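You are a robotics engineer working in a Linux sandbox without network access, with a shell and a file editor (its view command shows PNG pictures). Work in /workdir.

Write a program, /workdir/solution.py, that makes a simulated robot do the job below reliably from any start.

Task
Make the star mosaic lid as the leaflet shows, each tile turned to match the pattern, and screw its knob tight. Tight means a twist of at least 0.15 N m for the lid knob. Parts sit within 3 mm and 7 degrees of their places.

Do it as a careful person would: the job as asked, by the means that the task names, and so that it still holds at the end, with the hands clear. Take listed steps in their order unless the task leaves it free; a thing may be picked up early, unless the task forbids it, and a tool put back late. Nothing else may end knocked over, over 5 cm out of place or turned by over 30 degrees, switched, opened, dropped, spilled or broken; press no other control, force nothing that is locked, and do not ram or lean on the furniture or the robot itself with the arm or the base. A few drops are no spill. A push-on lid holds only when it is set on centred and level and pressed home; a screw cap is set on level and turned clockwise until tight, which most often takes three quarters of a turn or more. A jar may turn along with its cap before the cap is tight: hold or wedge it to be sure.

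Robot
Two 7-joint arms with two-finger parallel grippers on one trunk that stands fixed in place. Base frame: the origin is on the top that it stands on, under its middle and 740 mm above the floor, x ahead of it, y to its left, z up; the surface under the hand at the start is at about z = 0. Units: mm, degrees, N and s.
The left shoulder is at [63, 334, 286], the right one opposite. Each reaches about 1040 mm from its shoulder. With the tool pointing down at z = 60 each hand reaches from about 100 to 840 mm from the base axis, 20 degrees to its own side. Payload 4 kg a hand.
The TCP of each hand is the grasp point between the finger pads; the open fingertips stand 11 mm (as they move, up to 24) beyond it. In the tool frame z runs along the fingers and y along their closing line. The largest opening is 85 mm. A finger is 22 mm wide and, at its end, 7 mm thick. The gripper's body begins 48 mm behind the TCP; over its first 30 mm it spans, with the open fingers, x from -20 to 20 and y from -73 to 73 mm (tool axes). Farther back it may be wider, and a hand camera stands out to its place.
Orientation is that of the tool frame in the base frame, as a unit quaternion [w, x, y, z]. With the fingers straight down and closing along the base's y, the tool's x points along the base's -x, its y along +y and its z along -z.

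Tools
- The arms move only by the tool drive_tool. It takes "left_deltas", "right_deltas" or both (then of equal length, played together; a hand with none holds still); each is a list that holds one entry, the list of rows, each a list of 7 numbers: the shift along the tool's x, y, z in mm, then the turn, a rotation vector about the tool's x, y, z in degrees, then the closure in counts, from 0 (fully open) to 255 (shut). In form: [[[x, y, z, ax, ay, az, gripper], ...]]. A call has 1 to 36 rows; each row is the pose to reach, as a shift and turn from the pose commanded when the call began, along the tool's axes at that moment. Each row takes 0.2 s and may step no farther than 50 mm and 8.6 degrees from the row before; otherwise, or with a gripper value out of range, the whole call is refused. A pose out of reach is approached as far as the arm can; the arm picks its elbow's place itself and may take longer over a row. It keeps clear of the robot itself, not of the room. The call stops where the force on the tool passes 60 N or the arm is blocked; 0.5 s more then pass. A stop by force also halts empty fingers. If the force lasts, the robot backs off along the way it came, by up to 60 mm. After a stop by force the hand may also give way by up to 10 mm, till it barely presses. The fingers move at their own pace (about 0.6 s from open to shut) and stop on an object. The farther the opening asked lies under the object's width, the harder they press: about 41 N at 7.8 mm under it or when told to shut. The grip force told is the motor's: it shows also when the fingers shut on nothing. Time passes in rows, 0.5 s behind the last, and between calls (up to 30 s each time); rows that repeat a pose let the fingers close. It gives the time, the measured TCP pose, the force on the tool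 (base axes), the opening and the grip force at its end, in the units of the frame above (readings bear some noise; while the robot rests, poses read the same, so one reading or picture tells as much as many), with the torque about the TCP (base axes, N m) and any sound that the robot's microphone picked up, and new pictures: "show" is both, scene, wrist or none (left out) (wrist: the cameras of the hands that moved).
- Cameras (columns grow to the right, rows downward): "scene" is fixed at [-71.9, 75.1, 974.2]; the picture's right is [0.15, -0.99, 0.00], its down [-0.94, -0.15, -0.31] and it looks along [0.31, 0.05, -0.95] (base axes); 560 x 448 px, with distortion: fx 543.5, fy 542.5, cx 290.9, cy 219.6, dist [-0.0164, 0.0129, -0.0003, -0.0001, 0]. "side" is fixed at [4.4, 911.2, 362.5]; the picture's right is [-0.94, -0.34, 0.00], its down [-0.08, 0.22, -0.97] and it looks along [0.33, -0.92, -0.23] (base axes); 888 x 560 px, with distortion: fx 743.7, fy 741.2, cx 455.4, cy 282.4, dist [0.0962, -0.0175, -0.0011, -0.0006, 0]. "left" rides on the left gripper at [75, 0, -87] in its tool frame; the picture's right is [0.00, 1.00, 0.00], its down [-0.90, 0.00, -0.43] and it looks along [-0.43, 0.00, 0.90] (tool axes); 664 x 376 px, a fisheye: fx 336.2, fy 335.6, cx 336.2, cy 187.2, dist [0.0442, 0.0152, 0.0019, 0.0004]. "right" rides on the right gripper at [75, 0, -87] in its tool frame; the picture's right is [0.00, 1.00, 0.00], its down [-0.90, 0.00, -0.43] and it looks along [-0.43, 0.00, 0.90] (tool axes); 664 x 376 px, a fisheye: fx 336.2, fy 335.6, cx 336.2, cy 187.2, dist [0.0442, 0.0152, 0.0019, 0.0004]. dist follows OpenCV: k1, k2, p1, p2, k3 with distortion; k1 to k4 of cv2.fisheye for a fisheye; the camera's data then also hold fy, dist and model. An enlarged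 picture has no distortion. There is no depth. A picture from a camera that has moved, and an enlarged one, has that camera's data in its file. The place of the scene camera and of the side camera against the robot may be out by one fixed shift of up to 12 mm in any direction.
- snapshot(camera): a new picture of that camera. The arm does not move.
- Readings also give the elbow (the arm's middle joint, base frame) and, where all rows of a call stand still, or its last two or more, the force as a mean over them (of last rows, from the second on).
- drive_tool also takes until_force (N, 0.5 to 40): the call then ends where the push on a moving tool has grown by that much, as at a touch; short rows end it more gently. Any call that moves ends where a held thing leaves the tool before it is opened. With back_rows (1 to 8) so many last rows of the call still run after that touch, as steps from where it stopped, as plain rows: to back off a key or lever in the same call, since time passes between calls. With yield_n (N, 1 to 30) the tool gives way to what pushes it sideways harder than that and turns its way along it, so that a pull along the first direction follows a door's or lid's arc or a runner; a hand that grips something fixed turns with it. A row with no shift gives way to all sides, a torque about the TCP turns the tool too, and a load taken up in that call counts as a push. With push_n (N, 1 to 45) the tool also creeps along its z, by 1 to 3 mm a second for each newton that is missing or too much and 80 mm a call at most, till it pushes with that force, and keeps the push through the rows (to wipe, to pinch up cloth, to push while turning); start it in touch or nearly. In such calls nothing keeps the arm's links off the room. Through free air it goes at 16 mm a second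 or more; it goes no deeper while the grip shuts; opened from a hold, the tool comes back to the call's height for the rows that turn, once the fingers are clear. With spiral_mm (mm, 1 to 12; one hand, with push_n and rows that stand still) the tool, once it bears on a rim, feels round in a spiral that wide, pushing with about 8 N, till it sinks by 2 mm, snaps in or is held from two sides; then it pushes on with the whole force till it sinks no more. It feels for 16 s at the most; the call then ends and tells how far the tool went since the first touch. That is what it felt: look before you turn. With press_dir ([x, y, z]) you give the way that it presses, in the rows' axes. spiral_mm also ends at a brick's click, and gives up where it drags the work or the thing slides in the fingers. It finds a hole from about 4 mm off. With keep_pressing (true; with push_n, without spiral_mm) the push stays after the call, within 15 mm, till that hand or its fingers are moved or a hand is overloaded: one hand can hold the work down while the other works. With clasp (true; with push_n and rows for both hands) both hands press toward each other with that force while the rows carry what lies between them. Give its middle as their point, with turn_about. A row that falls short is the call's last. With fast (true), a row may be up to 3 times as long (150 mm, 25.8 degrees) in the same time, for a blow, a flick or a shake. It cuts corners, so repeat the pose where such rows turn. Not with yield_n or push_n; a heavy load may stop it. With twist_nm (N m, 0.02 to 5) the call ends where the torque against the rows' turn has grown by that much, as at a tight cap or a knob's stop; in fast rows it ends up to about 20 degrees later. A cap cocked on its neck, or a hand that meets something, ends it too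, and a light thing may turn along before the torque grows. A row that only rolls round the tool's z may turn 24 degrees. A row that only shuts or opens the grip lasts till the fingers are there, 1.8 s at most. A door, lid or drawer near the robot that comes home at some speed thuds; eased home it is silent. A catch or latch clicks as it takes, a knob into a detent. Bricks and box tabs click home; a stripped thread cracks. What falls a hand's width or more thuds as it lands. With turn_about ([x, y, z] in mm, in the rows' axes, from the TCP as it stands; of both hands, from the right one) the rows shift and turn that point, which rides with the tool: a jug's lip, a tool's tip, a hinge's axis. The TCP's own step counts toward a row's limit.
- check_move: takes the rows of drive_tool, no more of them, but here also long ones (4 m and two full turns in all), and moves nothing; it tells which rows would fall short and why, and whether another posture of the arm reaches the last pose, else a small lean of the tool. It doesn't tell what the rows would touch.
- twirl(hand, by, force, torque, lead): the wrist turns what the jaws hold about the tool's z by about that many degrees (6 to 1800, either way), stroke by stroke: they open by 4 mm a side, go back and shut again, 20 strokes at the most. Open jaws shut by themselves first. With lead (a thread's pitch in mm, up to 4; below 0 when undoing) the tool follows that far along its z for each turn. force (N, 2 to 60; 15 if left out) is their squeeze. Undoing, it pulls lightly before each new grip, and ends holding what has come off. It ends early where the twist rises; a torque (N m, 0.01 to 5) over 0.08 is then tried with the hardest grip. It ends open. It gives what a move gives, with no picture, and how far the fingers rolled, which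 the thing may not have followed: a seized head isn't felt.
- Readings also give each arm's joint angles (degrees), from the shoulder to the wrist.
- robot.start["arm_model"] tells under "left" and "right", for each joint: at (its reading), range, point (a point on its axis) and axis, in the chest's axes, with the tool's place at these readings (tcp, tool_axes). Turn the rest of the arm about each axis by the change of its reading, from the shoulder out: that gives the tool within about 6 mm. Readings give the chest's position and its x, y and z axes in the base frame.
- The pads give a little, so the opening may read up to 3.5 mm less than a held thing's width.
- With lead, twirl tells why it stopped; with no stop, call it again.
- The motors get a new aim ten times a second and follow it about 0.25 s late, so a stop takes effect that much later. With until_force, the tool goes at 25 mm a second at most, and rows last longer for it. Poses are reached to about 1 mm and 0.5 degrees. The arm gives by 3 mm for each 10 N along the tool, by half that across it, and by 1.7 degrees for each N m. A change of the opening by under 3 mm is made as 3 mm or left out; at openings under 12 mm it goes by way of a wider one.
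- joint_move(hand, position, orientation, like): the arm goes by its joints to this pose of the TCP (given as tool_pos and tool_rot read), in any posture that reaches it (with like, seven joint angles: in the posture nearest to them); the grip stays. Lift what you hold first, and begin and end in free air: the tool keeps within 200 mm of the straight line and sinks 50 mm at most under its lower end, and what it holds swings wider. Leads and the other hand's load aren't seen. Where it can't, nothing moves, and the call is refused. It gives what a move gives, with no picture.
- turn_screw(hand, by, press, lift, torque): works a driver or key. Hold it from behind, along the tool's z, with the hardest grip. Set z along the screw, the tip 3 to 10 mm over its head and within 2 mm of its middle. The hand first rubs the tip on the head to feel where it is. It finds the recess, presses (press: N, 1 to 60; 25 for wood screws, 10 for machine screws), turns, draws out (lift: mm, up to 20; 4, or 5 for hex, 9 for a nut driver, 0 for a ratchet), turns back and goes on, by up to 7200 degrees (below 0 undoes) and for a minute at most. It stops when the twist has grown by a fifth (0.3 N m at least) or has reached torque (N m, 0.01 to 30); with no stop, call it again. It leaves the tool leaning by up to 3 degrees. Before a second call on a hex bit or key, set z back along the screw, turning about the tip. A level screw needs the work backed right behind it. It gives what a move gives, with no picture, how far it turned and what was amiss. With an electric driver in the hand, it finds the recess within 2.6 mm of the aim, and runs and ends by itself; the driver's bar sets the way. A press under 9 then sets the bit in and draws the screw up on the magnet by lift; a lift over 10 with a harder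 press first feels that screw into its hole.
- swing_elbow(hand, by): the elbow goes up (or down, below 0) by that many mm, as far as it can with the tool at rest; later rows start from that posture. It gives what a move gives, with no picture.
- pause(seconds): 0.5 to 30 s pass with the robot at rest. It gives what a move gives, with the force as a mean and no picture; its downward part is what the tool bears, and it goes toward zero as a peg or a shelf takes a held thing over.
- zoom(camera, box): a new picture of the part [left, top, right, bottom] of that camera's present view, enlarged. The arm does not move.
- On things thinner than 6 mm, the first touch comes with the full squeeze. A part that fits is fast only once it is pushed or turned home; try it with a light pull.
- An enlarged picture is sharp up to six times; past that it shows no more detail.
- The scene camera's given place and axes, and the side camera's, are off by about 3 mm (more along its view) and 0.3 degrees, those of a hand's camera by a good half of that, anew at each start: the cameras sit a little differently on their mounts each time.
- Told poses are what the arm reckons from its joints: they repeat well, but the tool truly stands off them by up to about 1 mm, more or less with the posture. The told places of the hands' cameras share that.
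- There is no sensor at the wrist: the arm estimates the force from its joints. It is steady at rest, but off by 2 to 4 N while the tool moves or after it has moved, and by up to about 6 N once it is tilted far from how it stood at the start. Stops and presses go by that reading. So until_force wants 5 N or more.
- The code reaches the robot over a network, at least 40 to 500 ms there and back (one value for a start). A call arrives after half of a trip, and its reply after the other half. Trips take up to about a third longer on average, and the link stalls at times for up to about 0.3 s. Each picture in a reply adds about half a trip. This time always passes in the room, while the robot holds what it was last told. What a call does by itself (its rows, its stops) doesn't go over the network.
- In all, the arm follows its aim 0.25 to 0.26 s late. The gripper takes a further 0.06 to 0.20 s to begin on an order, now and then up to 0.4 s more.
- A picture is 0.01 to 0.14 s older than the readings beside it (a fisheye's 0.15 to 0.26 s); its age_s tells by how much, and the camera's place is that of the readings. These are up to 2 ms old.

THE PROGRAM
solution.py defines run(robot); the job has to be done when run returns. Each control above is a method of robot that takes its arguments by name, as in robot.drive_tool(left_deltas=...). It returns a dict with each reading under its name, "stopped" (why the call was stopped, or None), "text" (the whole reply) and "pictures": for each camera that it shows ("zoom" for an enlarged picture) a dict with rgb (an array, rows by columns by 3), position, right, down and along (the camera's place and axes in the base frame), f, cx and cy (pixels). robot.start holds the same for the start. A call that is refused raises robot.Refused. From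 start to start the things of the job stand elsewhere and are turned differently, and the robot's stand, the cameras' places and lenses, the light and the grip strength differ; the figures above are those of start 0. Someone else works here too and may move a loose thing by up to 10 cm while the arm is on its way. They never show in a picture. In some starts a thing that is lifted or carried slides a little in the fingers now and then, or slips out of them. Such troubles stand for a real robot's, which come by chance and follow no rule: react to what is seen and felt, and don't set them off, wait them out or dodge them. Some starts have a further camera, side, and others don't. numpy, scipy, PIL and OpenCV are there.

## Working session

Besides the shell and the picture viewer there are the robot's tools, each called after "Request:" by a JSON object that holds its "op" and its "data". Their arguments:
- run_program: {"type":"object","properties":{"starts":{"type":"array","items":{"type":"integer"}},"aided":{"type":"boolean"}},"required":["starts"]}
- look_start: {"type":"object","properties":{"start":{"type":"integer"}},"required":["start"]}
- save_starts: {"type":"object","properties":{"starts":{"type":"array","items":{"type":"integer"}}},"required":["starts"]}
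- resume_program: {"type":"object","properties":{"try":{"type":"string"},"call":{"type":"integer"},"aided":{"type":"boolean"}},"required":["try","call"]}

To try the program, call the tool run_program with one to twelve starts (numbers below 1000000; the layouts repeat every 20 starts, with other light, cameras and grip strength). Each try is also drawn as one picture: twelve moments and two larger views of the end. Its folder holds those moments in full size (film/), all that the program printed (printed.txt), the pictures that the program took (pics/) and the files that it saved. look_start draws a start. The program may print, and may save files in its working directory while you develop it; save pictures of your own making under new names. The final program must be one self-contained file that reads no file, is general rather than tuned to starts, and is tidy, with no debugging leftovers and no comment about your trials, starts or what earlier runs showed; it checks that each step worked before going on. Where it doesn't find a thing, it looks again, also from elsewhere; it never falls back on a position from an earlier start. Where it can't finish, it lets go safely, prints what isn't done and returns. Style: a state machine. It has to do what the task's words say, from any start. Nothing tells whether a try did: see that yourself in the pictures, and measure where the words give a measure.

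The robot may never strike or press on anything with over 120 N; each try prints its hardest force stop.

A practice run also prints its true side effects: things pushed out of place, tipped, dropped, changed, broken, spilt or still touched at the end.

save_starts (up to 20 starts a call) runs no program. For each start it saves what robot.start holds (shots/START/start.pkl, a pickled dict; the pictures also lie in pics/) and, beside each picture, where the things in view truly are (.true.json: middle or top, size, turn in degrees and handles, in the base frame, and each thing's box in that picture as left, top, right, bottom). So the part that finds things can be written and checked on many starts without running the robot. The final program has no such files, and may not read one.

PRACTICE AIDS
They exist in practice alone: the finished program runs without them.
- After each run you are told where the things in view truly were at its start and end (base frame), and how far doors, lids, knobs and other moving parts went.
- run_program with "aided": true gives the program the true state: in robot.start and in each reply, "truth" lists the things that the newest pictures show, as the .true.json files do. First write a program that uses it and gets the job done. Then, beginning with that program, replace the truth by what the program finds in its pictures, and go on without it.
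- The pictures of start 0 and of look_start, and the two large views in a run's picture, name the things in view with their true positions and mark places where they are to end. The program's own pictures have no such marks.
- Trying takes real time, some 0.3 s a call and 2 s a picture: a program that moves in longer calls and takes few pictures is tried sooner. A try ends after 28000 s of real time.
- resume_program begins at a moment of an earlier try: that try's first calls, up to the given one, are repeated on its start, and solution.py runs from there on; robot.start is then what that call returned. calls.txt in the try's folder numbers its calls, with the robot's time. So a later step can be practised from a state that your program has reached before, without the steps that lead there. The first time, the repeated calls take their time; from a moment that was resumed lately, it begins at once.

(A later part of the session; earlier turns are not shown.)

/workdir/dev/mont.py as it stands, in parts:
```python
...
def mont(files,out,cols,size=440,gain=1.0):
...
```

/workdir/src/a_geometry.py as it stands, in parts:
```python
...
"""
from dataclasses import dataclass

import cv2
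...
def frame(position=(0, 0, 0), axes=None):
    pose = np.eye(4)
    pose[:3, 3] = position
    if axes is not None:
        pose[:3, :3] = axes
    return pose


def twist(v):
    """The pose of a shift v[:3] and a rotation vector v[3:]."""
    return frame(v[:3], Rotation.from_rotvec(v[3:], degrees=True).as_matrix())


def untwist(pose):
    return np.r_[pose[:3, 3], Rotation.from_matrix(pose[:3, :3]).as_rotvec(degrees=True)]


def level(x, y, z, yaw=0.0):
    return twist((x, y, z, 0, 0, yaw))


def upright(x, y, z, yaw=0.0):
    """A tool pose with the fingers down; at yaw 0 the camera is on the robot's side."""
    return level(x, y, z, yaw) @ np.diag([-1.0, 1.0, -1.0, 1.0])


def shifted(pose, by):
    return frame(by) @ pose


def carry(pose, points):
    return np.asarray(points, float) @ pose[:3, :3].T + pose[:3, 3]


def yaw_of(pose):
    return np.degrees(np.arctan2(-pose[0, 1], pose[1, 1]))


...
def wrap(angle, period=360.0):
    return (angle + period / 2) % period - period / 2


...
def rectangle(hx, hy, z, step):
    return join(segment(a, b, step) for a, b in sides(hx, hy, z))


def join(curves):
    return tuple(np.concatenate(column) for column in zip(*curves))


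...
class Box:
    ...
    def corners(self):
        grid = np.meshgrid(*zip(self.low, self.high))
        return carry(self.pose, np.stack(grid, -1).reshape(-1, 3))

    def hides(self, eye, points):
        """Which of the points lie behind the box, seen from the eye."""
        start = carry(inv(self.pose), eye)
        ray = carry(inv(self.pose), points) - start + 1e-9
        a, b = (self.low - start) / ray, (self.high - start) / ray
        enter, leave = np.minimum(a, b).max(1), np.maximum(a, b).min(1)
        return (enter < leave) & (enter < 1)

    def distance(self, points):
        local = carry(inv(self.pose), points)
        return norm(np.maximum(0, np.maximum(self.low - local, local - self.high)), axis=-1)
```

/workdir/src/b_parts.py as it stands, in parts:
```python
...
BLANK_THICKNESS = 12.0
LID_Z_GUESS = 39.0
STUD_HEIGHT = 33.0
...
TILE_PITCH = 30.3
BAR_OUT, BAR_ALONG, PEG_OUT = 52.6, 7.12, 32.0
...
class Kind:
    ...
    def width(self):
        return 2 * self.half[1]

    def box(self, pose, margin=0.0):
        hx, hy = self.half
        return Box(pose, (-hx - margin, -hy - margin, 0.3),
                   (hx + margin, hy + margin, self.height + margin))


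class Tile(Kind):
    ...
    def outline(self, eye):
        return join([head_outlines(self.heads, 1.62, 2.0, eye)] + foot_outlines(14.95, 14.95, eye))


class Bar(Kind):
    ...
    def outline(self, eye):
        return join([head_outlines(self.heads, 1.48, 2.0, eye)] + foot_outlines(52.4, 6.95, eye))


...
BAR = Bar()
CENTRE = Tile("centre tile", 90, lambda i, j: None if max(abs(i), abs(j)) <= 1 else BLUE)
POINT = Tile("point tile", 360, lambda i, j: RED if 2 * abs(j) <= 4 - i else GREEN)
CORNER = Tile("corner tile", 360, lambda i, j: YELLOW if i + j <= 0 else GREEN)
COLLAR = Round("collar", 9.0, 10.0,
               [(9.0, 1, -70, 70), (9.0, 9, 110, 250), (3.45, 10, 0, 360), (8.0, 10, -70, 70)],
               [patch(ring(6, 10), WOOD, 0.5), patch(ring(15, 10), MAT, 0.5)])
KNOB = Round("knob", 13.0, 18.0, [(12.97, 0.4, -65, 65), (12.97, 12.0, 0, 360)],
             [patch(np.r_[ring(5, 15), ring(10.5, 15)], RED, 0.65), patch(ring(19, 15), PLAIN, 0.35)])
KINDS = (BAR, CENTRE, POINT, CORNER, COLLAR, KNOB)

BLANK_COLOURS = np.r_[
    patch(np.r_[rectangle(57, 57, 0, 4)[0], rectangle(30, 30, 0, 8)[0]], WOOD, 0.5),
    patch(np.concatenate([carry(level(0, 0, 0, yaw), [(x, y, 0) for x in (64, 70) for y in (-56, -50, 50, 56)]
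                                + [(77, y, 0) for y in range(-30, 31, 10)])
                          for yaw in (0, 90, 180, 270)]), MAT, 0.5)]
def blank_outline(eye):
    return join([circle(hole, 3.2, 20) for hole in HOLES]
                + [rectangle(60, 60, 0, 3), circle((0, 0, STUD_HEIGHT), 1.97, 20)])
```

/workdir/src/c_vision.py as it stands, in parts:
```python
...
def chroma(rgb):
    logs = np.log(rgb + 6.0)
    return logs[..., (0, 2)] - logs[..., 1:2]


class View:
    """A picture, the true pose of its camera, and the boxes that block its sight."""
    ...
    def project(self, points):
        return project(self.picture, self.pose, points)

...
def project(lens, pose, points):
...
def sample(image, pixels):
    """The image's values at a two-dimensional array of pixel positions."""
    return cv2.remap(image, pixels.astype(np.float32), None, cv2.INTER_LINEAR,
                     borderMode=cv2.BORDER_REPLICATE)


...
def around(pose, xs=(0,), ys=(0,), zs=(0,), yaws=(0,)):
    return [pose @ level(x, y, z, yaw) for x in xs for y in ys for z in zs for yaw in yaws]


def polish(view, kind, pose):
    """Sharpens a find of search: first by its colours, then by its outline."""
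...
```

```bash
cd /workdir && cat > src/d_hand.py <<'E'
# ---------------------------------------------------------------- the hands

OPEN = 85.0
ZOOM_BOX = [170, 10, 500, 340]
TOUCH_FORCE = 9.0


class Slipped(Exception):
    """The held part has left the fingers."""


class Obstructed(Exception):
    """A move that was meant to be free was stopped."""


def tip_length(width):
    """How far the fingertips stand beyond the TCP at this opening."""
    return np.interp(width, (0, 25, 32.5, 38.4, 45.1, 58.5, 72.5, 85.1),
                     (23.9, 23.8, 23.3, 22.6, 21.6, 19.1, 15.4, 10.7))


def finger_boxes(pose, width):
    return [Box(pose, (-11.5, near, -14), (11.5, near + 7.5, tip_length(width)))
            for near in (width / 2, -width / 2 - 7.5)]


class Hand:
    """One arm with its gripper and its camera."""

    def __init__(self, robot, side):
        self.robot, self.side = robot, side
        self.sign = 1 if side == "left" else -1
        self.mount_error, self.cast = np.eye(4), np.zeros(2)
        self.lid = None             # the lid's pose as this arm reckons it
        self.closure = 0
        self.holds = None           # the width of what the fingers hold
        self.note(robot.start)

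    def note(self, reply):
        w, x, y, z = reply[f"{self.side}_tool_rot"]
        self.pose = frame(reply[f"{self.side}_tool_pos"], Rotation.from_quat((x, y, z, w)).as_matrix())
        self.force = np.array(reply[f"{self.side}_wrist_force"])
        self.width = reply[f"{self.side}_gripper_width"]
        self.wrist = reply[f"{self.side}_joint angles"][6]
        if self.holds and self.width < self.holds - 5:
            self.holds = None
            raise Slipped
        return reply

    def drive(self, way, step=45.0, rests=0, **options):
        """Shifts and turns the tool along its own axes, by step mm a row at most,
        and stays for some more rows. Gives why it was stopped, or None."""
        count = min(int(max(norm(way[:3]) / step, norm(way[3:]) / 8.4)) + 1, 36 - rests)
        rows = [[*map(float, np.multiply(way, min(k / count, 1))), self.closure]
                for k in range(1, count + rests + 1)]
        return self.note(self.robot.drive_tool(**{f"{self.side}_deltas": [rows]}, **options))["stopped"]

    def way_to(self, target):
        return untwist(inv(self.pose) @ target)

    def shift(self, by, step=15.0, **options):
        return self.drive(self.way_to(shifted(self.pose, by)), step, **options)

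    def turn_between(self, start, wrist, target):
        """The turn about the vertical from one pose to another that the wrist
        has room for, and about where the wrist then stands."""
        first, last = (np.degrees(np.arctan2(pose[1, 3] - self.sign * 330, pose[0, 3] - 60))
                       for pose in (start, target))
        turns = wrap(yaw_of(target) - yaw_of(start)) + np.array([0, -360, 360])
        wrists = wrist - self.sign * (turns - last + first)
        best = np.argmin(np.maximum(abs(wrists), 160))
        return turns[best], wrists[best]

    def move(self, target, step=45.0):
        """Goes straight to the target through free air."""
        turn, _ = self.turn_between(self.pose, self.wrist, target)
        halfway = frame((self.pose[:3, 3] + target[:3, 3]) / 2, (level(0, 0, 0, turn / 2) @ self.pose)[:3, :3])
        for pose in (halfway, target) if abs(turn) > 150 else (target,):
            stopped = self.drive(self.way_to(pose), step)
            if stopped:
                raise Obstructed(stopped)

    def rise(self, z, step=15.0):
        if self.pose[2, 3] < z - 1:
            self.shift((0, 0, z - self.pose[2, 3]), step)

    def fly(self, target):
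        """Goes to the target by way of the greater of the two heights."""
        self.rise(target[2, 3], 45.0)
        if self.pose[2, 3] > target[2, 3] + 20 and norm(self.way_to(target)[:2]) > 150:
            self.move(shifted(target, (0, 0, self.pose[2, 3] - target[2, 3])))
        self.move(target)

    def align(self, target, tolerance=0.3, tries=5):
        """Works off the small error that a move leaves."""
        for _ in range(tries):
            way = self.way_to(target)
            if max(norm(way[:2]), abs(way[2]) / 1.5, norm(way[3:]) / 1.2) < tolerance:
                break
            self.drive(way, 2.0, rests=1)

    def feel(self, by, step=1.0, force=TOUCH_FORCE):
        """Shifts the tool slowly until it is there or meets something."""
        return self.shift(by, step, until_force=force)

    def open_to(self, width):
        self.holds = None
        self.closure = int(np.clip(round(255 * (1 - width / OPEN)), 0, 255))
        self.drive(np.zeros(6), rests=1)

    def grip(self, width):
        """Shuts the fingers, and tells whether they hold a thing of that width."""
        self.open_to(0)
        self.holds = width if -3.5 < self.width - width < 1.2 else None
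        return bool(self.holds)

    def blocks(self):
        half = self.width / 2
        return [*finger_boxes(self.pose, self.width),
                Box(self.pose, (-20, half, -48), (20, 75, -10)),
                Box(self.pose, (-20, -75, -48), (20, -half, -10)),
                Box(self.pose, (-38, -75, -80), (38, 75, -48))]

    def look(self, wide=False):
        self.note(self.robot.pause(seconds=0.6))
        if wide:
            picture = self.robot.snapshot(camera=self.side)["pictures"][self.side]
        else:
            picture = self.robot.zoom(camera=self.side, box=ZOOM_BOX)["pictures"]["zoom"]
        return View(picture, self.mount_error, self.cast, self.blocks())

    def park(self):
        self.fly(upright(300, self.sign * 480, 280, self.sign * 45))


E
cat > src/e_job.py <<'E'
# ---------------------------------------------------------------- the plan

CARRY_HEIGHT = STUD_HEIGHT + 7
LOOK_HEIGHT = 75.0
ANY_WAY, ACROSS_Y, ACROSS_X = (0, 90, 180, 270), (0, 180), (90, 270)


@dataclass
class Slot:
    """A part's place in the lid's frame, and how the part gets there."""
    name: str
    kind: Kind
    pose: np.ndarray
    yaws: tuple         # the tool's yaws that leave room for the fingers
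    depth: float        # how far the fingertips reach down the part
    path: list          # its offsets from its place on the way in; at the last it is let go
    floor: float = 0.0  # the height of what lies under the fingertips there
    push: float = TOUCH_FORCE


def make_plan():
    """The leaflet's steps. The first two bars are fences that guide the tiles;
    the point tiles first leave room for the corner tiles, and each later part
    pushes those before it home."""
    def bar(name, yaw, dx, dy):
        pose = level(0, 0, 0, yaw) @ level(BAR_OUT, BAR_ALONG, 0, 90)
        return Slot(f"{name} bar", BAR, pose, ACROSS_Y if yaw % 180 else ACROSS_X, 8.5,
                    [(dx, dy, 9), (0, 0, 9), (0, 0, 0)], push=22.0)

    def point(name, yaw, path):
        return Slot(f"{name} point tile", POINT, level(0, 0, 0, yaw) @ level(TILE_PITCH, 0, 0),
                    ACROSS_X if yaw % 180 else ACROSS_Y, 7.0, path)

    def corner(name, yaw, yaws, floor, path):
        return Slot(f"{name} corner tile", CORNER, level(0, 0, 0, yaw) @ level(TILE_PITCH, TILE_PITCH, 0),
                    yaws, 3.2, path, floor)

    return [
        bar("far", 0, 0, 0),
        bar("left", 90, -2, 0),
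        Slot("centre tile", CENTRE, level(0, 0, 0), ANY_WAY, 7.0, [(0, 0, 35), (0, 0, 20), (0, 0, 0)]),
        point("far", 0, [(-1.5, -1.6, 17), (0.9, -1.6, 17), (0.9, -1.6, 0)]),
        point("left", 90, [(-1.6, -1.5, 17), (-1.6, 0.9, 17), (-1.6, 0.9, 0)]),
        point("right", 270, [(-0.8, -3, 1), (-0.8, -0.9, 1), (-0.8, -0.9, 0)]),
        point("near", 180, [(-3, -0.8, 1), (-0.9, -0.8, 1), (-0.9, -0.8, 0)]),
        corner("far left", 0, ANY_WAY, BAR.height, [(-1.8, -1.8, 15), (-0.2, -0.2, 15)]),
        corner("far right", 270, ACROSS_Y, CORNER.height,
               [(-1.5, -4, 17), (0.6, -4, 17), (0.6, -4, 4), (0.4, 0, 4)]),
        corner("near left", 90, ACROSS_X, CORNER.height,
               [(-4, -1.5, 17), (-4, 0.6, 17), (-4, 0.6, 4), (0, 0.4, 4)]),
        corner("near right", 180, ANY_WAY, CORNER.height, [(-3.5, -3.5, 4), (0, 0, 4)]),
        bar("right", 270, 0, -2.5),
        bar("near", 180, -2.5, -2.5),
        Slot("collar", COLLAR, level(0, 0, CENTRE.height), ANY_WAY, 7.0, [(0, 0, 21), (0, 0, 10), (0, 0, 0)]),
        Slot("knob", KNOB, level(0, 0, CENTRE.height + COLLAR.height), ANY_WAY, 13.5, [(0, 0, 11), (0, 0, 0)]),
    ]


# ---------------------------------------------------------------- the job

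class GiveUp(Exception):
    pass


class Job:
    """The state machine: each state is a method that gives the next one."""

    def __init__(self, robot):
        self.robot = robot
        self.left, self.right = Hand(robot, "left"), Hand(robot, "right")
        self.hand = self.right
        self.todo, self.done = make_plan(), []
        self.sightings = {kind: [] for kind in KINDS}
        self.tries = Counter()
        self.part = None        # the pose of the loose part that is taken next
        self.hold = None        # the held part's pose in the tool's frame

    @property
    def slot(self):
        return self.todo[0]

    def run(self):
        state = self.find_blank
        while state:
            try:
                state = state()
            except Slipped:
                state = self.recover
            except (GiveUp, Obstructed, self.robot.Refused) as trouble:
                print(f"Stopped: {trouble}")
                state = None
        self.finish()

    def count(self, what, most):
        key = what, len(self.done)
        self.tries[key] += 1
        if self.tries[key] > most:
            raise GiveUp(f"{what} failed for the {self.slot.name}")
        return self.tries[key]

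    def use(self, hand):
        if hand is not self.hand:
            self.hand.park()
            self.hand = hand
        return hand

    # ------------------------------------------------------------ the blank

    def find_blank(self):
        for hand in (self.left, self.right):
            hand.park()
        scene = View(self.robot.snapshot(camera="scene")["pictures"]["scene"])
        finds = search(scene, BLANK_COLOURS, 90, LID_Z_GUESS, (400, 0), (280, 350), 0.5, step=2.5)
        places = [pose[:2, 3] for _, pose in finds[:2]] + [(300, y) for y in (0, 150, -150)]
        for x, y in places:
            self.right.fly(upright(x, y, LID_Z_GUESS + 2 * LOOK_HEIGHT))
            finds = search(self.right.look(wide=True), BLANK_COLOURS, 90, LID_Z_GUESS, (x, y), (120, 150), 0.6, 1.5)
            if finds:
                pose = finds[0][1]
                guess = level(*pose[:3, 3], wrap(yaw_of(pose), 90))
                if self.calibrate(self.right, guess) and self.calibrate(self.use(self.left), self.right.lid):
                    return self.survey
                self.use(self.right)
        raise GiveUp("the lid blank was not found")

    def calibrate(self, hand, lid):
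        """Looks at the blank from three sides and touches it. That gives the
        blank's pose, and the error of the camera's mount and of its colours."""
        sights = []
        for yaw in hand.sign * np.array([180, 90, 0]):
            hand.fly(lid @ upright(0, 0, LOOK_HEIGHT, yaw))
            view = hand.look()
            seen, edges = max((fit_outline(view, blank_outline, guess, (5, 5, 3, 1, 1, 3), reach=3)
                               for guess in around(lid, (-4, 0, 4), (-4, 0, 4))), key=lambda fit: fit[1])
            if edges < 0.5:
                return False
            sights.append((view.told, inv(seen) @ view.pose))
        wood = sample(view.rgb, view.project(carry(seen, rectangle(35, 35, 0, 2)[0]))[None])
        hand.cast = np.median(chroma(wood[0]), 0) - BLANK_CHROMA

        hand.open_to(0)
        hand.move(lid @ upright(-25, 0, 38))
        if not hand.feel((0, 0, -25), force=6.0):
            return False
        height = hand.pose[2, 3] - tip_length(0)
        hand.rise(height + LOOK_HEIGHT)
        hand.open_to(OPEN)

        def misfit(x):
            pose, error = lid @ twist(x[:6]), twist(x[6:])
            gaps = [untwist(inv(pose) @ told @ error @ inv(camera)) for told, camera in sights]
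            return np.r_[(np.array(gaps) / (0.2, 0.2, 0.2, 0.1, 0.1, 0.1)).ravel(), (pose[2, 3] - height) / 0.05,
                         pose[2, :2] / 0.002, x[6:] / (2, 2, 2, 0.3, 0.3, 0.3)]

        x = least_squares(misfit, np.zeros(12)).x
        hand.lid, hand.mount_error = lid @ twist(x[:6]), twist(x[6:])
        return True

    def placed_boxes(self, lid):
        return [slot.kind.box(lid @ slot.pose, 1.5) for slot in self.done]

    def lid_outline(self, eye):
        """What shows of the blank and of the bars that stand in it."""
        boxes = self.placed_boxes(np.eye(4))
        curves = [(*blank_outline(eye), boxes)]
        for k, slot in enumerate(self.done):
            if slot.kind is BAR:
                points, tangents = BAR.outline(carry(inv(slot.pose), eye))
                curves.append((carry(slot.pose, points), tangents @ slot.pose[:3, :3].T, boxes[:k] + boxes[k + 1:]))
        shown = [~np.any([np.zeros(len(points), bool)] + [box.hides(eye, points) for box in others], 0)
                 for points, _, others in curves]
        return join((points[seen], tangents[seen]) for (points, tangents, _), seen in zip(curves, shown))

    def follow_lid(self, view, blocks):
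        """The blank has some play in its nest."""
        pose, edges = fit_outline(view, self.lid_outline, self.hand.lid, (1, 1, 0.002, 0.002, 0.002, 1), blocks=blocks)
        if edges > 0.4:
            self.hand.lid = pose

    # ------------------------------------------------------------ loose parts

    def mat_z(self):
        return self.hand.lid[2, 3] - BLANK_THICKNESS

    def loose_parts(self, view, kind, centre, half, step):
        finds = search(view, kind.colours, kind.symmetry, self.mat_z() + kind.rest, centre, half, 0.55, step)
        return [(match, pose) for match, pose in finds if abs(carry(inv(self.hand.lid), pose[:3, 3]))[:2].max() > 70]

    def survey(self):
        """Sweeps the mat with both hand cameras and notes what lies there."""
        self.count("looking", 4)
        finds = {slot.kind: [] for slot in self.todo}
        stations = [(self.left, 90, 200), (self.left, -50, 200), (self.right, -50, 0), (self.right, 90, 0),
                    (self.right, 90, -200), (self.right, -50, -200)]
        for hand, x, y in stations if self.hand is self.left else stations[::-1]:
            self.use(hand).fly(hand.lid @ upright(x, y, 140))
            hand.open_to(OPEN)
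            view = hand.look(wide=True)
            for kind in finds:
                finds[kind] += self.loose_parts(view, kind, hand.pose[:2, 3] + (20, 0), (110, 150), 1.5)
        for kind, found in finds.items():
            kept = self.sightings[kind] = []
            for _, pose in sorted(found, key=lambda find: -find[0]):
                if all(kind.box(other).distance(pose[:3, 3]) > 10 for other in kept):
                    kept.append(pose)
            del kept[sum(slot.kind is kind for slot in self.todo) + 1:]
        return self.seek

    def choose_grip(self, part):
        """The part's pose in the tool's frame that suits both its places."""
        hand, slot, kind = self.hand, self.slot, self.slot.kind
        reach = kind.height - slot.depth + tip_length(kind.width)
        options = []
        for yaw in slot.yaws:
            hold = inv(upright(0, 0, reach, yaw - yaw_of(slot.pose)))
            for turn in range(0, 360, kind.symmetry or 15):
                pick = part @ level(0, 0, 0, turn) @ inv(hold)
                first, at_pick = hand.turn_between(hand.pose, hand.wrist, pick)
                second, at_lid = hand.turn_between(pick, at_pick, hand.lid @ slot.pose @ inv(hold))
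                camera = carry(inv(hand.lid) @ pick, (100, 0, 0))
                cost = (10 * max(abs(at_pick), abs(at_lid), 120) + abs(first) + abs(second)
                        + 50 * max(abs(camera[0]) - 185, 0))
                options.append((cost, pick, hold))
        return min(options, key=lambda option: option[0])[1:]

    def seek(self):
        """Takes a close look where a part of the next kind was seen."""
        if not self.todo:
            return self.inspect
        kind = self.slot.kind
        if not self.sightings[kind]:
            return self.survey
        self.count("seeking", 20)
        hand = self.use(self.left if kind is BAR else self.right)
        sighting = self.sightings[kind].pop(0)
        pick, _ = self.choose_grip(sighting)
        hand.fly(frame((*pick[:2, 3], hand.lid[2, 3] + LOOK_HEIGHT + kind.rest), pick[:3, :3]))
        hand.open_to(kind.width + 16)
        view = hand.look()
        finds = self.loose_parts(view, kind, sighting[:2, 3], (45, 45), 1.0)
        for _, pose in sorted(finds, key=lambda find: norm(find[1][:3, 3] - sighting[:3, 3]))[:2]:
            pose, edges, colours = polish(view, kind, pose)
            if edges > 0.5 and colours > 0.7:
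                self.part = level(*pose[:2, 3], sighting[2, 3], yaw_of(pose))
                way = hand.way_to(self.choose_grip(self.part)[0])
                if norm(way[:2]) < 12 and abs(way[5]) < 20:
                    return self.grasp
                self.sightings[kind].insert(0, self.part)
                break
        return self.seek

    def grasp(self):
        hand, kind = self.hand, self.slot.kind
        self.count("grasping", 8)
        pick, self.hold = self.choose_grip(self.part)
        top = hand.pose[2, 3]
        hand.move(shifted(pick, (0, 0, self.slot.depth + 25)))
        if not hand.feel(pick[:3, 3] - hand.pose[:3, 3], 3.0):
            hand.align(pick, 0.4, 3)
            if hand.grip(kind.width):
                return self.bring
        hand.open_to(kind.width + 16)
        hand.rise(top)
        self.sightings[kind].append(self.part)
        return self.seek

    def recover(self):
        hand = self.hand
        self.count("holding", 6)
        hand.rise(hand.lid[2, 3] + LOOK_HEIGHT)
        hand.open_to(OPEN)
        below = hand.pose @ self.hold
        self.sightings[self.slot.kind].insert(
            0, level(*below[:2, 3], self.mat_z() + self.slot.kind.rest, yaw_of(below)))
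        return self.seek

    # ------------------------------------------------------------ placing

    def tool_at(self, offset):
        """The tool's pose with the held part at this offset from its place,
        raised if the fingertips would touch what lies under them."""
        lid, slot = self.hand.lid, self.slot
        pose = shifted(slot.pose, offset) @ inv(self.hold)
        lowest = min(box.corners()[:, 2].min() for box in finger_boxes(pose, slot.kind.width))
        return lid @ shifted(pose, (0, 0, max(0, slot.floor + 0.8 - lowest)))

    def bring(self):
        """Carries the part over its place, and sees how it sits in the fingers."""
        hand, slot, kind = self.hand, self.slot, self.slot.kind
        self.count("placing", 10)
        hover = self.tool_at((*slot.path[0][:2], CARRY_HEIGHT + kind.hangs - slot.pose[2, 3]))
        hand.rise(hover[2, 3])
        hand.move(hover, 25.0)
        view = hand.look()
        across = abs(self.hold[1, 1]) > 0.7
        spread = (2, 0.01, 2, 0.01, 3, 0.01) if across else (0.01, 2, 2, 3, 0.01, 0.01)
        guesses = [hand.pose @ twist((x, 0, z, 0, 0, 0)) @ self.hold for x in (-1.2, 0, 1.2) for z in (-1.2, 0, 1.2)]
        fingers, view.blocks = view.blocks, finger_boxes(hand.pose, hand.width + 1) + view.blocks[2:]
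        pose, edges, colours = fit_part(view, kind, guesses, spread)
        if edges > 0.4:
            self.hold = inv(hand.pose) @ pose
        self.follow_lid(view, [kind.box(hand.pose @ self.hold, 1.5)])
        return self.insert

    def insert(self):
        """Leads the part along its path, feeling its way."""
        hand, slot = self.hand, self.slot
        stops = [self.tool_at(offset) for offset in slot.path]
        above = shifted(stops[0], (0, 0, max(0, hand.pose[2, 3] - stops[0][2, 3])))
        hand.align(above, 0.5, 2)
        if hand.feel(stops[0][:3, 3] - hand.pose[:3, 3], 2.0):
            return self.bring
        hand.align(stops[0])
        for start, end in zip(stops, stops[1:]):
            by = end[:3, 3] - start[:3, 3]
            if end is stops[-1] and by[2] < -0.5:
                hand.feel(by - (0, 0, 1 + 0.3 * slot.push), force=slot.push)
            elif norm(by) > 0.1 and hand.feel(by) and by[2] < -0.5:
                break
        if slot.kind is KNOB:
            return self.screw
        return self.release if hand.pose[2, 3] - stops[-1][2, 3] < 1.5 else self.bring

    def release(self):
        hand = self.hand
        hand.open_to(self.slot.kind.width + 7)
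        hand.rise(hand.lid[2, 3] + LOOK_HEIGHT)
        return self.check

    def check(self):
        hand, slot = self.hand, self.slot
        hand.open_to(OPEN)
        hand.move(hand.lid @ upright(0, 0, LOOK_HEIGHT + 10, yaw_of(inv(hand.lid) @ hand.pose)))
        view = hand.look()
        self.follow_lid(view, [slot.kind.box(hand.lid @ slot.pose, 3)])
        guesses = around(hand.lid @ slot.pose, (-1.5, 0, 1.5), (-1.5, 0, 1.5))
        fit_part(view, slot.kind, guesses, (2, 2, 2, 2, 2, 2), self.placed_boxes(hand.lid))
        self.done.append(self.todo.pop(0))
        return self.seek

    def screw(self):
        hand = self.hand
        hand.holds = None
        for _ in range(4):
            reply = hand.note(self.robot.twirl(hand=hand.side, by=1080, force=20, torque=0.25, lead=1.0))
            if reply["stopped"]:
                break
        return self.release

    def inspect(self):
        return None

    def finish(self):
        self.hand.park()
        if self.todo:
            print("Not done:", ", ".join(slot.name for slot in self.todo))


def run(robot):
    Job(robot).run()
E
python3 - <<'E'
p='/workdir/src/a_geometry.py'
s=open(p).read()
s=s.replace("from dataclasses import dataclass\n","from collections import Counter\nfrom dataclasses import dataclass\n")
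open(p,'w').write(s)
p='/workdir/src/b_parts.py'
s=open(p).read()
s=s.replace("np.r_[rectangle(57, 57, 0, 4)[0], rectangle(30, 30, 0, 8)[0]]","np.concatenate([rectangle(r, r, 0, 6)[0] for r in (57, 46, 35, 24, 13)])")
s=s.replace("BLANK_COLOURS = np.r_[","BLANK_CHROMA = (0.22, -0.46)\nBLANK_COLOURS = np.r_[")
open(p,'w').write(s)
E
cat > dev/wrap.py <<'E'


# ================= development wrapper =================
import pickle as _pk, time as _time, traceback as _tb
np.set_printoptions(precision=2, suppress=True, linewidth=200)
class _Spy:
    def __init__(s, robot):
        s._r = robot; s.start = robot.start; s.Refused = robot.Refused; s.n = 0; s.pic = 0; s.rec = []
        s.rec.append(('start', {}, s._strip(robot.start)))
    def _strip(s, o):
        d = dict(o); d['pictures'] = {}
        for k, p in (o.get('pictures') or {}).items():
            q = dict(p); q['rgb'] = cv2.imencode('.png', np.ascontiguousarray(p['rgb'][:, :, ::-1]), [cv2.IMWRITE_PNG_COMPRESSION, 1])[1]; d['pictures'][k] = q
        return d
    def __getattr__(s, name):
        f = getattr(s._r, name)
        def call(**kw):
            try: o = f(**kw)
            except s.Refused as e:
                _log(f'  REFUSED {name} {e}'); raise
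            s.n += 1
            s.rec.append((name, kw, s._strip(o)))
            side = 'left' if 'left_deltas' in kw or kw.get('hand') == 'left' else 'right'
            if name == 'drive_tool':
                rows = kw[side + '_deltas'][0]
                opts = {k: v for k, v in kw.items() if 'deltas' not in k}
                _log(f"  #{s.n} t={o['clock']} {side[0]} n={len(rows)} d={np.round(rows[-1], 1).tolist()} {opts or ''} -> p={o[side + '_tool_pos']} F={o[side + '_wrist_force']} w={o[side + '_gripper_width']} j={np.round(o[side + '_joint angles']).astype(int).tolist()}" + (f" STOP {o['stopped']}" if o['stopped'] else '') + (f" SOUND {o['sound']}" if o.get('sound') else ''))
            elif name in ('zoom', 'snapshot'): _log(f'  #{s.n} {name} {kw.get("camera")}')
            elif name != 'pause': _log(f"  #{s.n} {name} {kw} -> " + ' | '.join(l for l in o['text'].split('\n') if not l.startswith(('left' if side == 'right' else 'right', 'chest'))))
            extra = set(o) - _KEYS - set(s.start)
            if extra: _log(f'  KEYS { {k: o[k] for k in extra} }')
            return o
        return call
_KEYS = {'truth'}
_lines = []
def _log(t): _lines.append(t)
_job = [None]
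def _rel(pose):
    j = _job[0]
    return untwist(inv(j.hand.lid) @ pose) if j is not None and j.hand.lid is not None else untwist(pose)
_fit_part = fit_part
def fit_part(view, kind, guesses, *a, **k):
    r = _fit_part(view, kind, guesses, *a, **k)
    _log(f'  fit {kind.name} n={len(guesses)} lid:{_rel(r[0])} vs guess:{untwist(inv(guesses[len(guesses) // 2]) @ r[0])} e={r[1]:.2f} c={r[2]:.2f}')
    return r
_search = search
def search(view, colours, *a, **k):
    r = _search(view, colours, *a, **k)
    name = [q.name for q in KINDS if q.colours is colours]
    if r: _log(f'  search {name} ' + ' '.join(f'{m:.2f}@{_rel(p)[[0, 1, 5]].round().astype(int).tolist()}' for m, p in r[:6]))
    return r
def _trace(name):
    f = getattr(Job, name)
    def g(self, *a, **k):
        _log(f'{name.upper()} {self.todo[0].name if self.todo else ""}')
        try: return f(self, *a, **k)
        except BaseException as e:
            _log(f'  RAISED {type(e).__name__} {e}'); raise
    g.__name__ = name
    setattr(Job, name, g)
for _n in 'find_blank survey seek grasp recover bring insert release check screw inspect finish press set_aside mend locate'.split():
    if hasattr(Job, _n): _trace(_n)
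_cal = Job.calibrate
def _calibrate(self, hand, lid):
    r = _cal(self, hand, lid)
    _log(f'  calibrated {hand.side} {r}' + (f' lid={untwist(hand.lid)} E={untwist(hand.mount_error)} cast={hand.cast}' if r else ''))
    return r
Job.calibrate = _calibrate
_fo = fit_outline
def fit_outline(view, outline, guess, *a, **k):
    r = _fo(view, outline, guess, *a, **k)
    if getattr(outline, '__name__', '') == 'lid_outline': _log(f'  lid moved {untwist(inv(guess) @ r[0])} e={r[1]:.2f}')
    return r
def run(robot, save=True):
    spy = _Spy(robot); t = _time.time()
    try:
        _job[0] = Job(spy); _job[0].run()
    except Exception:
        _log(_tb.format_exc()); print(_tb.format_exc()[-600:])
    finally:
        if save:
            open('log.txt', 'w').write('\n'.join(_lines) + '\n')
            _pk.dump(spy.rec, open('rec.pkl', 'wb'))
        print('calls', spy.n, 'real', round(_time.time() - t), {k: v for k, v in _job[0].tries.items() if v > 1})
E
cat > build.sh <<'E'
#!/bin/bash
cd /workdir
cat src/[a-z]_*.py > dev/clean.py
if [ "$1" = clean ]; then cp dev/clean.py solution.py; else cat dev/clean.py dev/wrap.py > solution.py; fi
python3 -m pyflakes dev/clean.py 2>/dev/null; python3 -c "import ast;ast.parse(open('solution.py').read())"; wc -l dev/clean.py
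E
chmod +x build.sh; ./build.sh
```

```text
923 dev/clean.py
```

Request:
{"op": "run_program", "data": {"starts": [3], "aided": true}}

```text
start 3: the program ran to its end; ended at 109 s after 64 calls; force stops 0; side effects: none; picture: runs/006_start3/film.png
truly, at the start (base frame, mm): frame bar middle [217.0, 230.0, 44.0], turned -90.0 degrees; frame bar middle [275.0, 230.0, 44.0], turned -90.0 degrees; frame bar middle [333.0, 230.0, 44.0], turned -90.0 degrees; frame bar middle [391.0, 230.0, 44.0], turned -90.0 degrees; centre tile middle [282.0, -168.0, 34.0], turned -90.0 degrees; point tile middle [212.0, -100.0, 34.0], turned 0.0 degrees; point tile middle [212.0, -236.0, 34.0], turned -90.0 degrees; point tile middle [282.0, -236.0, 34.0], turned -180.0 degrees; point tile middle [352.0, -168.0, 34.0], turned -90.0 degrees; corner tile middle [212.0, -168.0, 34.0], turned 90.0 degrees; corner tile middle [282.0, -100.0, 34.0], turned 0.0 degrees; corner tile middle [352.0, -100.0, 34.0], turned -90.0 degrees; corner tile middle [352.0, -236.0, 34.0], turned 0.0 degrees; wooden collar middle [407.0, 60.0, 32.0], turned -90.0 degrees; lid knob middle [407.0, -10.0, 36.0], turned -90.0 degrees; mosaic lid leaflet middle [592.0, 4.0, 133.0], turned -90.0 degrees
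truly, at the end (base frame, mm): frame bar middle [217.0, 230.0, 44.0], turned -90.0 degrees; frame bar middle [275.0, 230.0, 44.0], turned -90.0 degrees; frame bar middle [333.0, 230.0, 44.0], turned -90.0 degrees; frame bar middle [391.0, 230.0, 44.0], turned -90.0 degrees; centre tile middle [282.0, -168.0, 34.0], turned -90.0 degrees; point tile middle [212.0, -100.0, 34.0], turned 0.0 degrees; point tile middle [212.0, -236.0, 34.0], turned -90.0 degrees; point tile middle [282.0, -236.0, 34.0], turned -180.0 degrees; point tile middle [352.0, -168.0, 34.0], turned -90.0 degrees; corner tile middle [212.0, -168.0, 34.0], turned 90.0 degrees; corner tile middle [282.0, -100.0, 34.0], turned 0.0 degrees; corner tile middle [352.0, -100.0, 34.0], turned -90.0 degrees; corner tile middle [352.0, -236.0, 34.0], turned 0.0 degrees; wooden collar middle [407.0, 60.0, 32.0], turned -90.0 degrees; lid knob middle [407.0, -10.0, 36.0], turned -90.0 degrees; white tray middle [177.0, -785.0, 15.0], turned -90.0 degrees
Stopped: the lid blank was not found
Not done: far bar, left bar, centre tile, far point tile, left point tile, right point tile, near point tile, far left corner tile, far right corner tile, near left corner tile, near right corner tile, right bar, near bar, collar, knob
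calls 64 real 65 {}
```

```bash
cd /workdir && wc -l src/*; cut -c1-250 runs/006_start3/log.txt | head -32
```

```text
  115 src/a_geometry.py
  132 src/b_parts.py
  181 src/c_vision.py
  135 src/d_hand.py
  360 src/e_job.py
  923 total
FIND_BLANK far bar
  #1 t=3.2 l n=9 d=[139.7, 345.4, -0.6, 0.0, 0.0, -45.0, 0.0]  -> p=[300.6, 479.6, 279.6] F=[-1.5, 1.1, 0.6] w=85.1 j=[-33, -1, -1, 113, 0, 68, 167]
  KEYS {"left joints allow a turn about the tool's z of": [0.0, -340.0]}
  #2 t=5.2 r n=6 d=[166.7, -198.1, 11.1, -0.1, 0.0, 45.2, 0.0]  -> p=[299.3, -480.0, 279.4] F=[1.0, -0.4, 0.6] w=85.1 j=[-104, 32, -104, 112, 31, 78, 126]
  KEYS {"right joints allow a turn about the tool's z of": [340.0, -90.0]}
  #3 snapshot scene
  KEYS {'taken': ''}
  search [] 0.79@[270, 32, 0] 0.62@[370, 232, 0] 0.62@[370, 248, 0] 0.61@[330, 235, 88] 0.58@[272, 240, 5] 0.56@[250, 235, 0]
  #4 t=8.6 r n=12 d=[383.3, 341.5, 1.4, 0.2, 0.1, -45.0, 0.0]  -> p=[270.0, 33.5, 278.0] F=[0.1, -0.6, 0.8] w=85.1 j=[-86, -24, -126, 90, -20, 76, 143]
  KEYS {"right joints allow a turn about the tool's z of": [170.0, -40.0]}
  #5 t=9.6 r n=2 d=[-0.2, -0.5, 89.0, -0.3, -0.1, 0.0, 0.0]  -> p=[270.9, 31.3, 189.5] F=[-0.3, -0.2, 1.6] w=85.1 j=[-88, -30, -128, 101, -26, 62, 149]
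  KEYS {"right joints allow a turn about the tool's z of": [140.0, -50.0]}
  KEYS {'left_mean force': [-2.85, -0.72, 0.17], 'right_mean force': [-0.03, -0.07, 1.16]}
  #7 snapshot right
  KEYS {'taken': ''}
  search [] 0.89@[273, 24, 0]
  #8 t=14.0 r n=11 d=[-1.1, -4.1, 38.0, 0.2, -0.4, 90.0, 0.0]  -> p=[271.6, 27.7, 152.0] F=[-0.6, -0.8, 1.0] w=85.1 j=[-79, -43, -108, 104, -45, 67, 76]
  KEYS {"right joints allow a turn about the tool's z of": [50.0, -140.0]}
  #9 t=16.8 r n=11 d=[-4.1, 1.4, 38.0, 0.1, -0.0, 89.7, 0.0]  -> p=[273.1, 23.8, 113.9] F=[1.0, -0.8, 1.8] w=85.1 j=[-78, -55, -100, 107, -58, 73, -2]
  KEYS {"right joints allow a turn about the tool's z of": [0.0, -220.0]}
  KEYS {'left_mean force': [-2.87, -0.69, 0.18], 'right_mean force': [0.71, -1.31, 1.29]}
  #11 zoom right
  KEYS {'1.71 times; it has an f, cx and cy of its own': ''}
  #12 t=21.1 r n=11 d=[-0.2, 0.1, -0.3, -0.1, 0.3, -89.8, 0.0]  -> p=[273.2, 24.0, 114.0] F=[0.9, -0.3, 0.1] w=85.1 j=[-84, -43, -117, 108, -45, 59, 76]
  KEYS {"right joints allow a turn about the tool's z of": [80.0, -130.0]}
  KEYS {'left_mean force': [-2.87, -0.7, 0.2], 'right_mean force': [0.56, -0.2, 0.02]}
  #14 zoom right
  KEYS {'1.71 times; it has an f, cx and cy of its own': ''}
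  #15 t=25.4 r n=11 d=[-0.5, -0.1, -0.1, 0.1, 0.1, -90.0, 0.0]  -> p=[272.3, 23.3, 114.1] F=[1.7, -0.1, 1.9] w=85.1 j=[-96, -34, -139, 109, -29, 48, 152]
  KEYS {"right joints allow a turn about the tool's z of": [170.0, -40.0]}
  KEYS {'left_mean force': [-2.9, -0.74, 0.21], 'right_mean force': [1.76, -0.24, 1.89]}
  #17 zoom right
```

```bash
cd /workdir && grep -v KEYS runs/006_start3/log.txt | cut -c1-250 | sed -n 18,40p; cat > dev/rec.py <<'E'
import pickle,cv2,numpy as np,sys,glob
def load(run):
    d=glob.glob(f'/workdir/runs/{run}*')[0] if not run.startswith('/') else run
    rec=pickle.load(open(d+'/rec.pkl','rb'))
    return rec
def pic(rec,n):
    p=dict(next(iter(rec[n][2]['pictures'].values()))); p['rgb']=cv2.imdecode(p['rgb'],1)[:,:,::-1].copy(); return p
if __name__=='__main__':
    sys.path.insert(0,'/workdir/dev'); from mont import mont
    rec=load(sys.argv[1]); size=int(sys.argv[2]); ns=[int(a) for a in sys.argv[3:]]
    ims=[]
    for n in ns:
        im=(255*(pic(rec,n)['rgb'][:,:,::-1]/255.)**0.7).astype(np.uint8).copy(); cv2.putText(im,str(n),(5,28),0,1,(255,255,255),2); ims.append(im)
    mont(ims,'/workdir/pics/m.png',min(len(ns),max(1,1400//size)),size)
E
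python3 - <<'E'
import sys; sys.path.insert(0,'/workdir/dev')
from rec import *
r=load('006')
for n in (1,6,11): print(r[n][2]['text'][:1200].split('truth')[0]); print('--')
E
```

```text
  #19 t=29.4 r n=1 d=[24.4, 0.1, 36.9, 0.2, 0.2, 0.1, 255.0]  -> p=[260.2, 24.1, 95.5] F=[11.9, -8.0, 39.4] w=0.0 j=[-94, -35, -140, 112, -31, 43, 152]
  #20 t=30.7 r n=25 d=[0.6, -0.3, 25.0, 0.0, 0.0, -0.0, 255.0] {'until_force': 6.0} -> p=[259.8, 24.2, 95.7] F=[0.3, -0.6, 2.4] w=0.0 j=[-93, -35, -139, 112, -31, 43, 151] STOP stopped in row 3 (right hand): the force on the tool changed by as much a
  #21 t=32.1 r n=4 d=[-1.7, 0.4, -51.1, 0.0, 0.0, -0.0, 255.0]  -> p=[259.7, 23.8, 146.7] F=[0.1, -0.2, -0.7] w=0.0 j=[-90, -30, -135, 108, -26, 51, 147]
  #22 t=33.7 r n=2 d=[0.0, 0.0, 0.0, 0.0, 0.0, 0.0, 0.0]  -> p=[260.0, 24.1, 146.6] F=[0.1, -0.3, -0.5] w=85.1 j=[-90, -30, -135, 108, -26, 51, 147]
  calibrated right True lid=[272.18  24.89  71.78  -0.07  -0.05   0.19] E=[  1.39  12.54 -31.76  -0.14   0.05  -0.02] cast=[-0.03 -0.01]
  #23 t=34.9 r n=3 d=[-4.3, 1.1, -133.3, 0.0, 0.0, -0.0, 0.0]  -> p=[260.0, 23.6, 280.7] F=[0.3, -0.5, -0.3] w=85.1 j=[-84, -20, -129, 94, -15, 72, 137]
  #24 t=38.0 r n=19 d=[-22.0, -251.6, -2.0, -5.4, 1.9, -157.6, 0.0]  -> p=[266.0, -47.1, 279.8] F=[-0.5, -1.1, -0.2] w=85.1 j=[-125, -6, -174, 105, -1, 67, 175]
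  #25 t=41.5 r n=11 d=[275.8, -335.2, -11.6, 1.8, 0.9, 88.9, 0.0]  -> p=[300.0, -478.9, 280.0] F=[0.0, -0.9, 0.8] w=85.1 j=[-146, 0, -110, 112, 0, 68, 171]
  #26 t=46.4 l n=17 d=[341.8, -301.2, -0.4, 0.2, 0.2, -135.2, 0.0]  -> p=[271.4, 25.4, 281.3] F=[-1.4, 0.6, 1.7] w=85.1 j=[-72, -43, -79, 99, -42, 91, -5]
  #27 t=47.8 l n=3 d=[0.4, -0.4, 134.5, 0.3, -0.1, -0.1, 0.0]  -> p=[272.2, 26.1, 146.6] F=[-1.9, -0.1, 0.5] w=85.1 j=[-77, -50, -93, 113, -53, 74, 3]
  #29 zoom left
  calibrated left False
  #30 t=50.4 l n=3 d=[-0.3, -0.3, -133.4, -0.0, 0.0, -0.0, 0.0]  -> p=[271.6, 26.5, 280.1] F=[-1.5, 0.1, 0.5] w=85.1 j=[-71, -41, -82, 99, -40, 89, -7]
  #31 t=53.8 l n=14 d=[15.1, -226.7, 0.5, 0.0, -0.2, -112.4, 0.0]  -> p=[286.2, 253.0, 280.5] F=[-1.9, -1.2, 0.2] w=85.1 j=[-97, -50, -52, 117, -37, 97, -60]
  #32 t=58.0 l n=14 d=[203.6, 101.4, 0.7, 0.1, -0.1, -112.0, 0.0]  -> p=[301.3, 479.2, 279.0] F=[-1.5, 0.6, 0.4] w=85.1 j=[-152, -50, -59, 112, -41, 97, -126]
  #33 t=61.3 r n=16 d=[451.3, 554.3, -2.2, -0.1, 0.2, -44.8, 0.0]  -> p=[354.9, 61.5, 280.9] F=[-0.3, -1.3, 1.3] w=85.1 j=[-110, -29, -148, 77, -15, 79, 131]
  #34 t=62.8 r n=5 d=[18.0, 170.9, 91.6, -0.1, -0.3, -11.3, 0.0]  -> p=[354.9, 60.3, 281.7] F=[-0.4, -1.9, 0.9] w=85.1 j=[-111, -29, -148, 77, -15, 79, 131]
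  #36 snapshot right
  search [] 0.61@[102, 222, 87]
  #37 t=65.2 r n=11 d=[9.4, 93.5, 0.0, -0.5, 0.1, 85.7, 0.0]  -> p=[354.7, 62.8, 281.5] F=[-0.2, -1.6, 0.5] w=85.1 j=[-110, -29, -147, 76, -16, 79, 130]
  #38 t=66.0 r n=21 d=[22.9, 184.2, -0.2, -0.5, 0.0, 169.9, 0.0]  -> p=[354.8, 62.6, 281.4] F=[-0.3, -1.6, 0.7] w=85.1 j=[-110, -29, -147, 76, -16, 79, 130]
  #39 t=66.8 r n=11 d=[11.0, 92.2, 83.7, -0.5, 0.1, 85.0, 0.0]  -> p=[354.8, 62.6, 281.5] F=[-0.1, -1.7, 0.7] w=85.1 j=[-110, -29, -147, 76, -16, 79, 130]
  #40 t=67.6 r n=21 d=[22.0, 184.5, 167.5, -0.5, 0.0, 169.9, 0.0]  -> p=[354.8, 62.6, 281.5] F=[-0.3, -1.6, 0.8] w=85.1 j=[-110, -29, -147, 76, -16, 79, 130]
clock: 3.2
left_tool_pos: [300.6, 479.6, 279.6]
left_tool_rot: [-0.001, -0.383, 0.924, 0.001]
left_wrist_force: [-1.5, 1.1, 0.6]
left_moment: [-0.34, -0.18, -0.07]
left_gripper_width: 85.1
left_finger_force: 0.0
left_joint angles: [-32.9, -1.0, -0.8, 112.9, 0.0, 68.2, 167.0]
left_elbow: [51.0, 331.0, 706.9]
right_tool_pos: [465.9, -281.2, 290.7]
right_tool_rot: [0.0, -0.002, 1.0, -0.001]
right_wrist_force: [-0.1, 0.0, 0.2]
right_moment: [0.0, -0.05, -0.04]
right_gripper_width: 85.1
right_finger_force: 0.1
right_joint angles: [-40.7, 38.1, -83.4, 90.6, 38.0, 85.6, 135.7]
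right_elbow: [245.9, -503.8, 621.0]
left joints allow a turn about the tool's z of: [0.0, -340.0]
chest position: [0.1, 0.0, 285.9]
chest axes: [[1.0, 0.0, 0.0], [0.0, 1.0, 0.0], [0.0, 0.0, 1.0]]
--
clock: 10.8
left_tool_pos: [300.9, 479.5, 280.2]
left_tool_rot: [-0.002, -0.383, 0.924, 0.0]
left_wrist_force: [-2.9, -0.7, 0.1]
left_mean force: [-2.85, -0.72, 0.17]
left_moment: [-0.11, -0.38, -0.07]
left_gripper_width: 85.1
left_finger_force: 0.1
left_joint angles: [-32.8, -1.0, -0.8, 112.8, 0.0, 68.4, 167.0]
left_elbow: [51.1, 331.1, 707.1]
right_tool_pos: [270.7, 31.4, 190.0]
right_tool_rot: [0.001, 0.0, 1.0, 0.002]
right_wrist_force: [-0.1, 0.0, 1.2]
right_mean force: [-0.03, -0.07, 1.16]
right_moment: [0.24, -0.15, -0.15]
right_gripper_width: 85.1
right_finger_force: 0.0
right_joint angles: [-87.9, -29.7, -128.0, 101.1, -26.3, 62.0, 149.0]
right_elbow: [37.1, -118.0, 649.1]
chest position: [0.1, 0.0, 285.9]
chest axes: [[1.0, 0.0, 0.0], [0.0, 1.0, 0.0], [0.0, 0.0, 1.0]]
--
1.71 times; it has an f, cx and cy of its own
--
```

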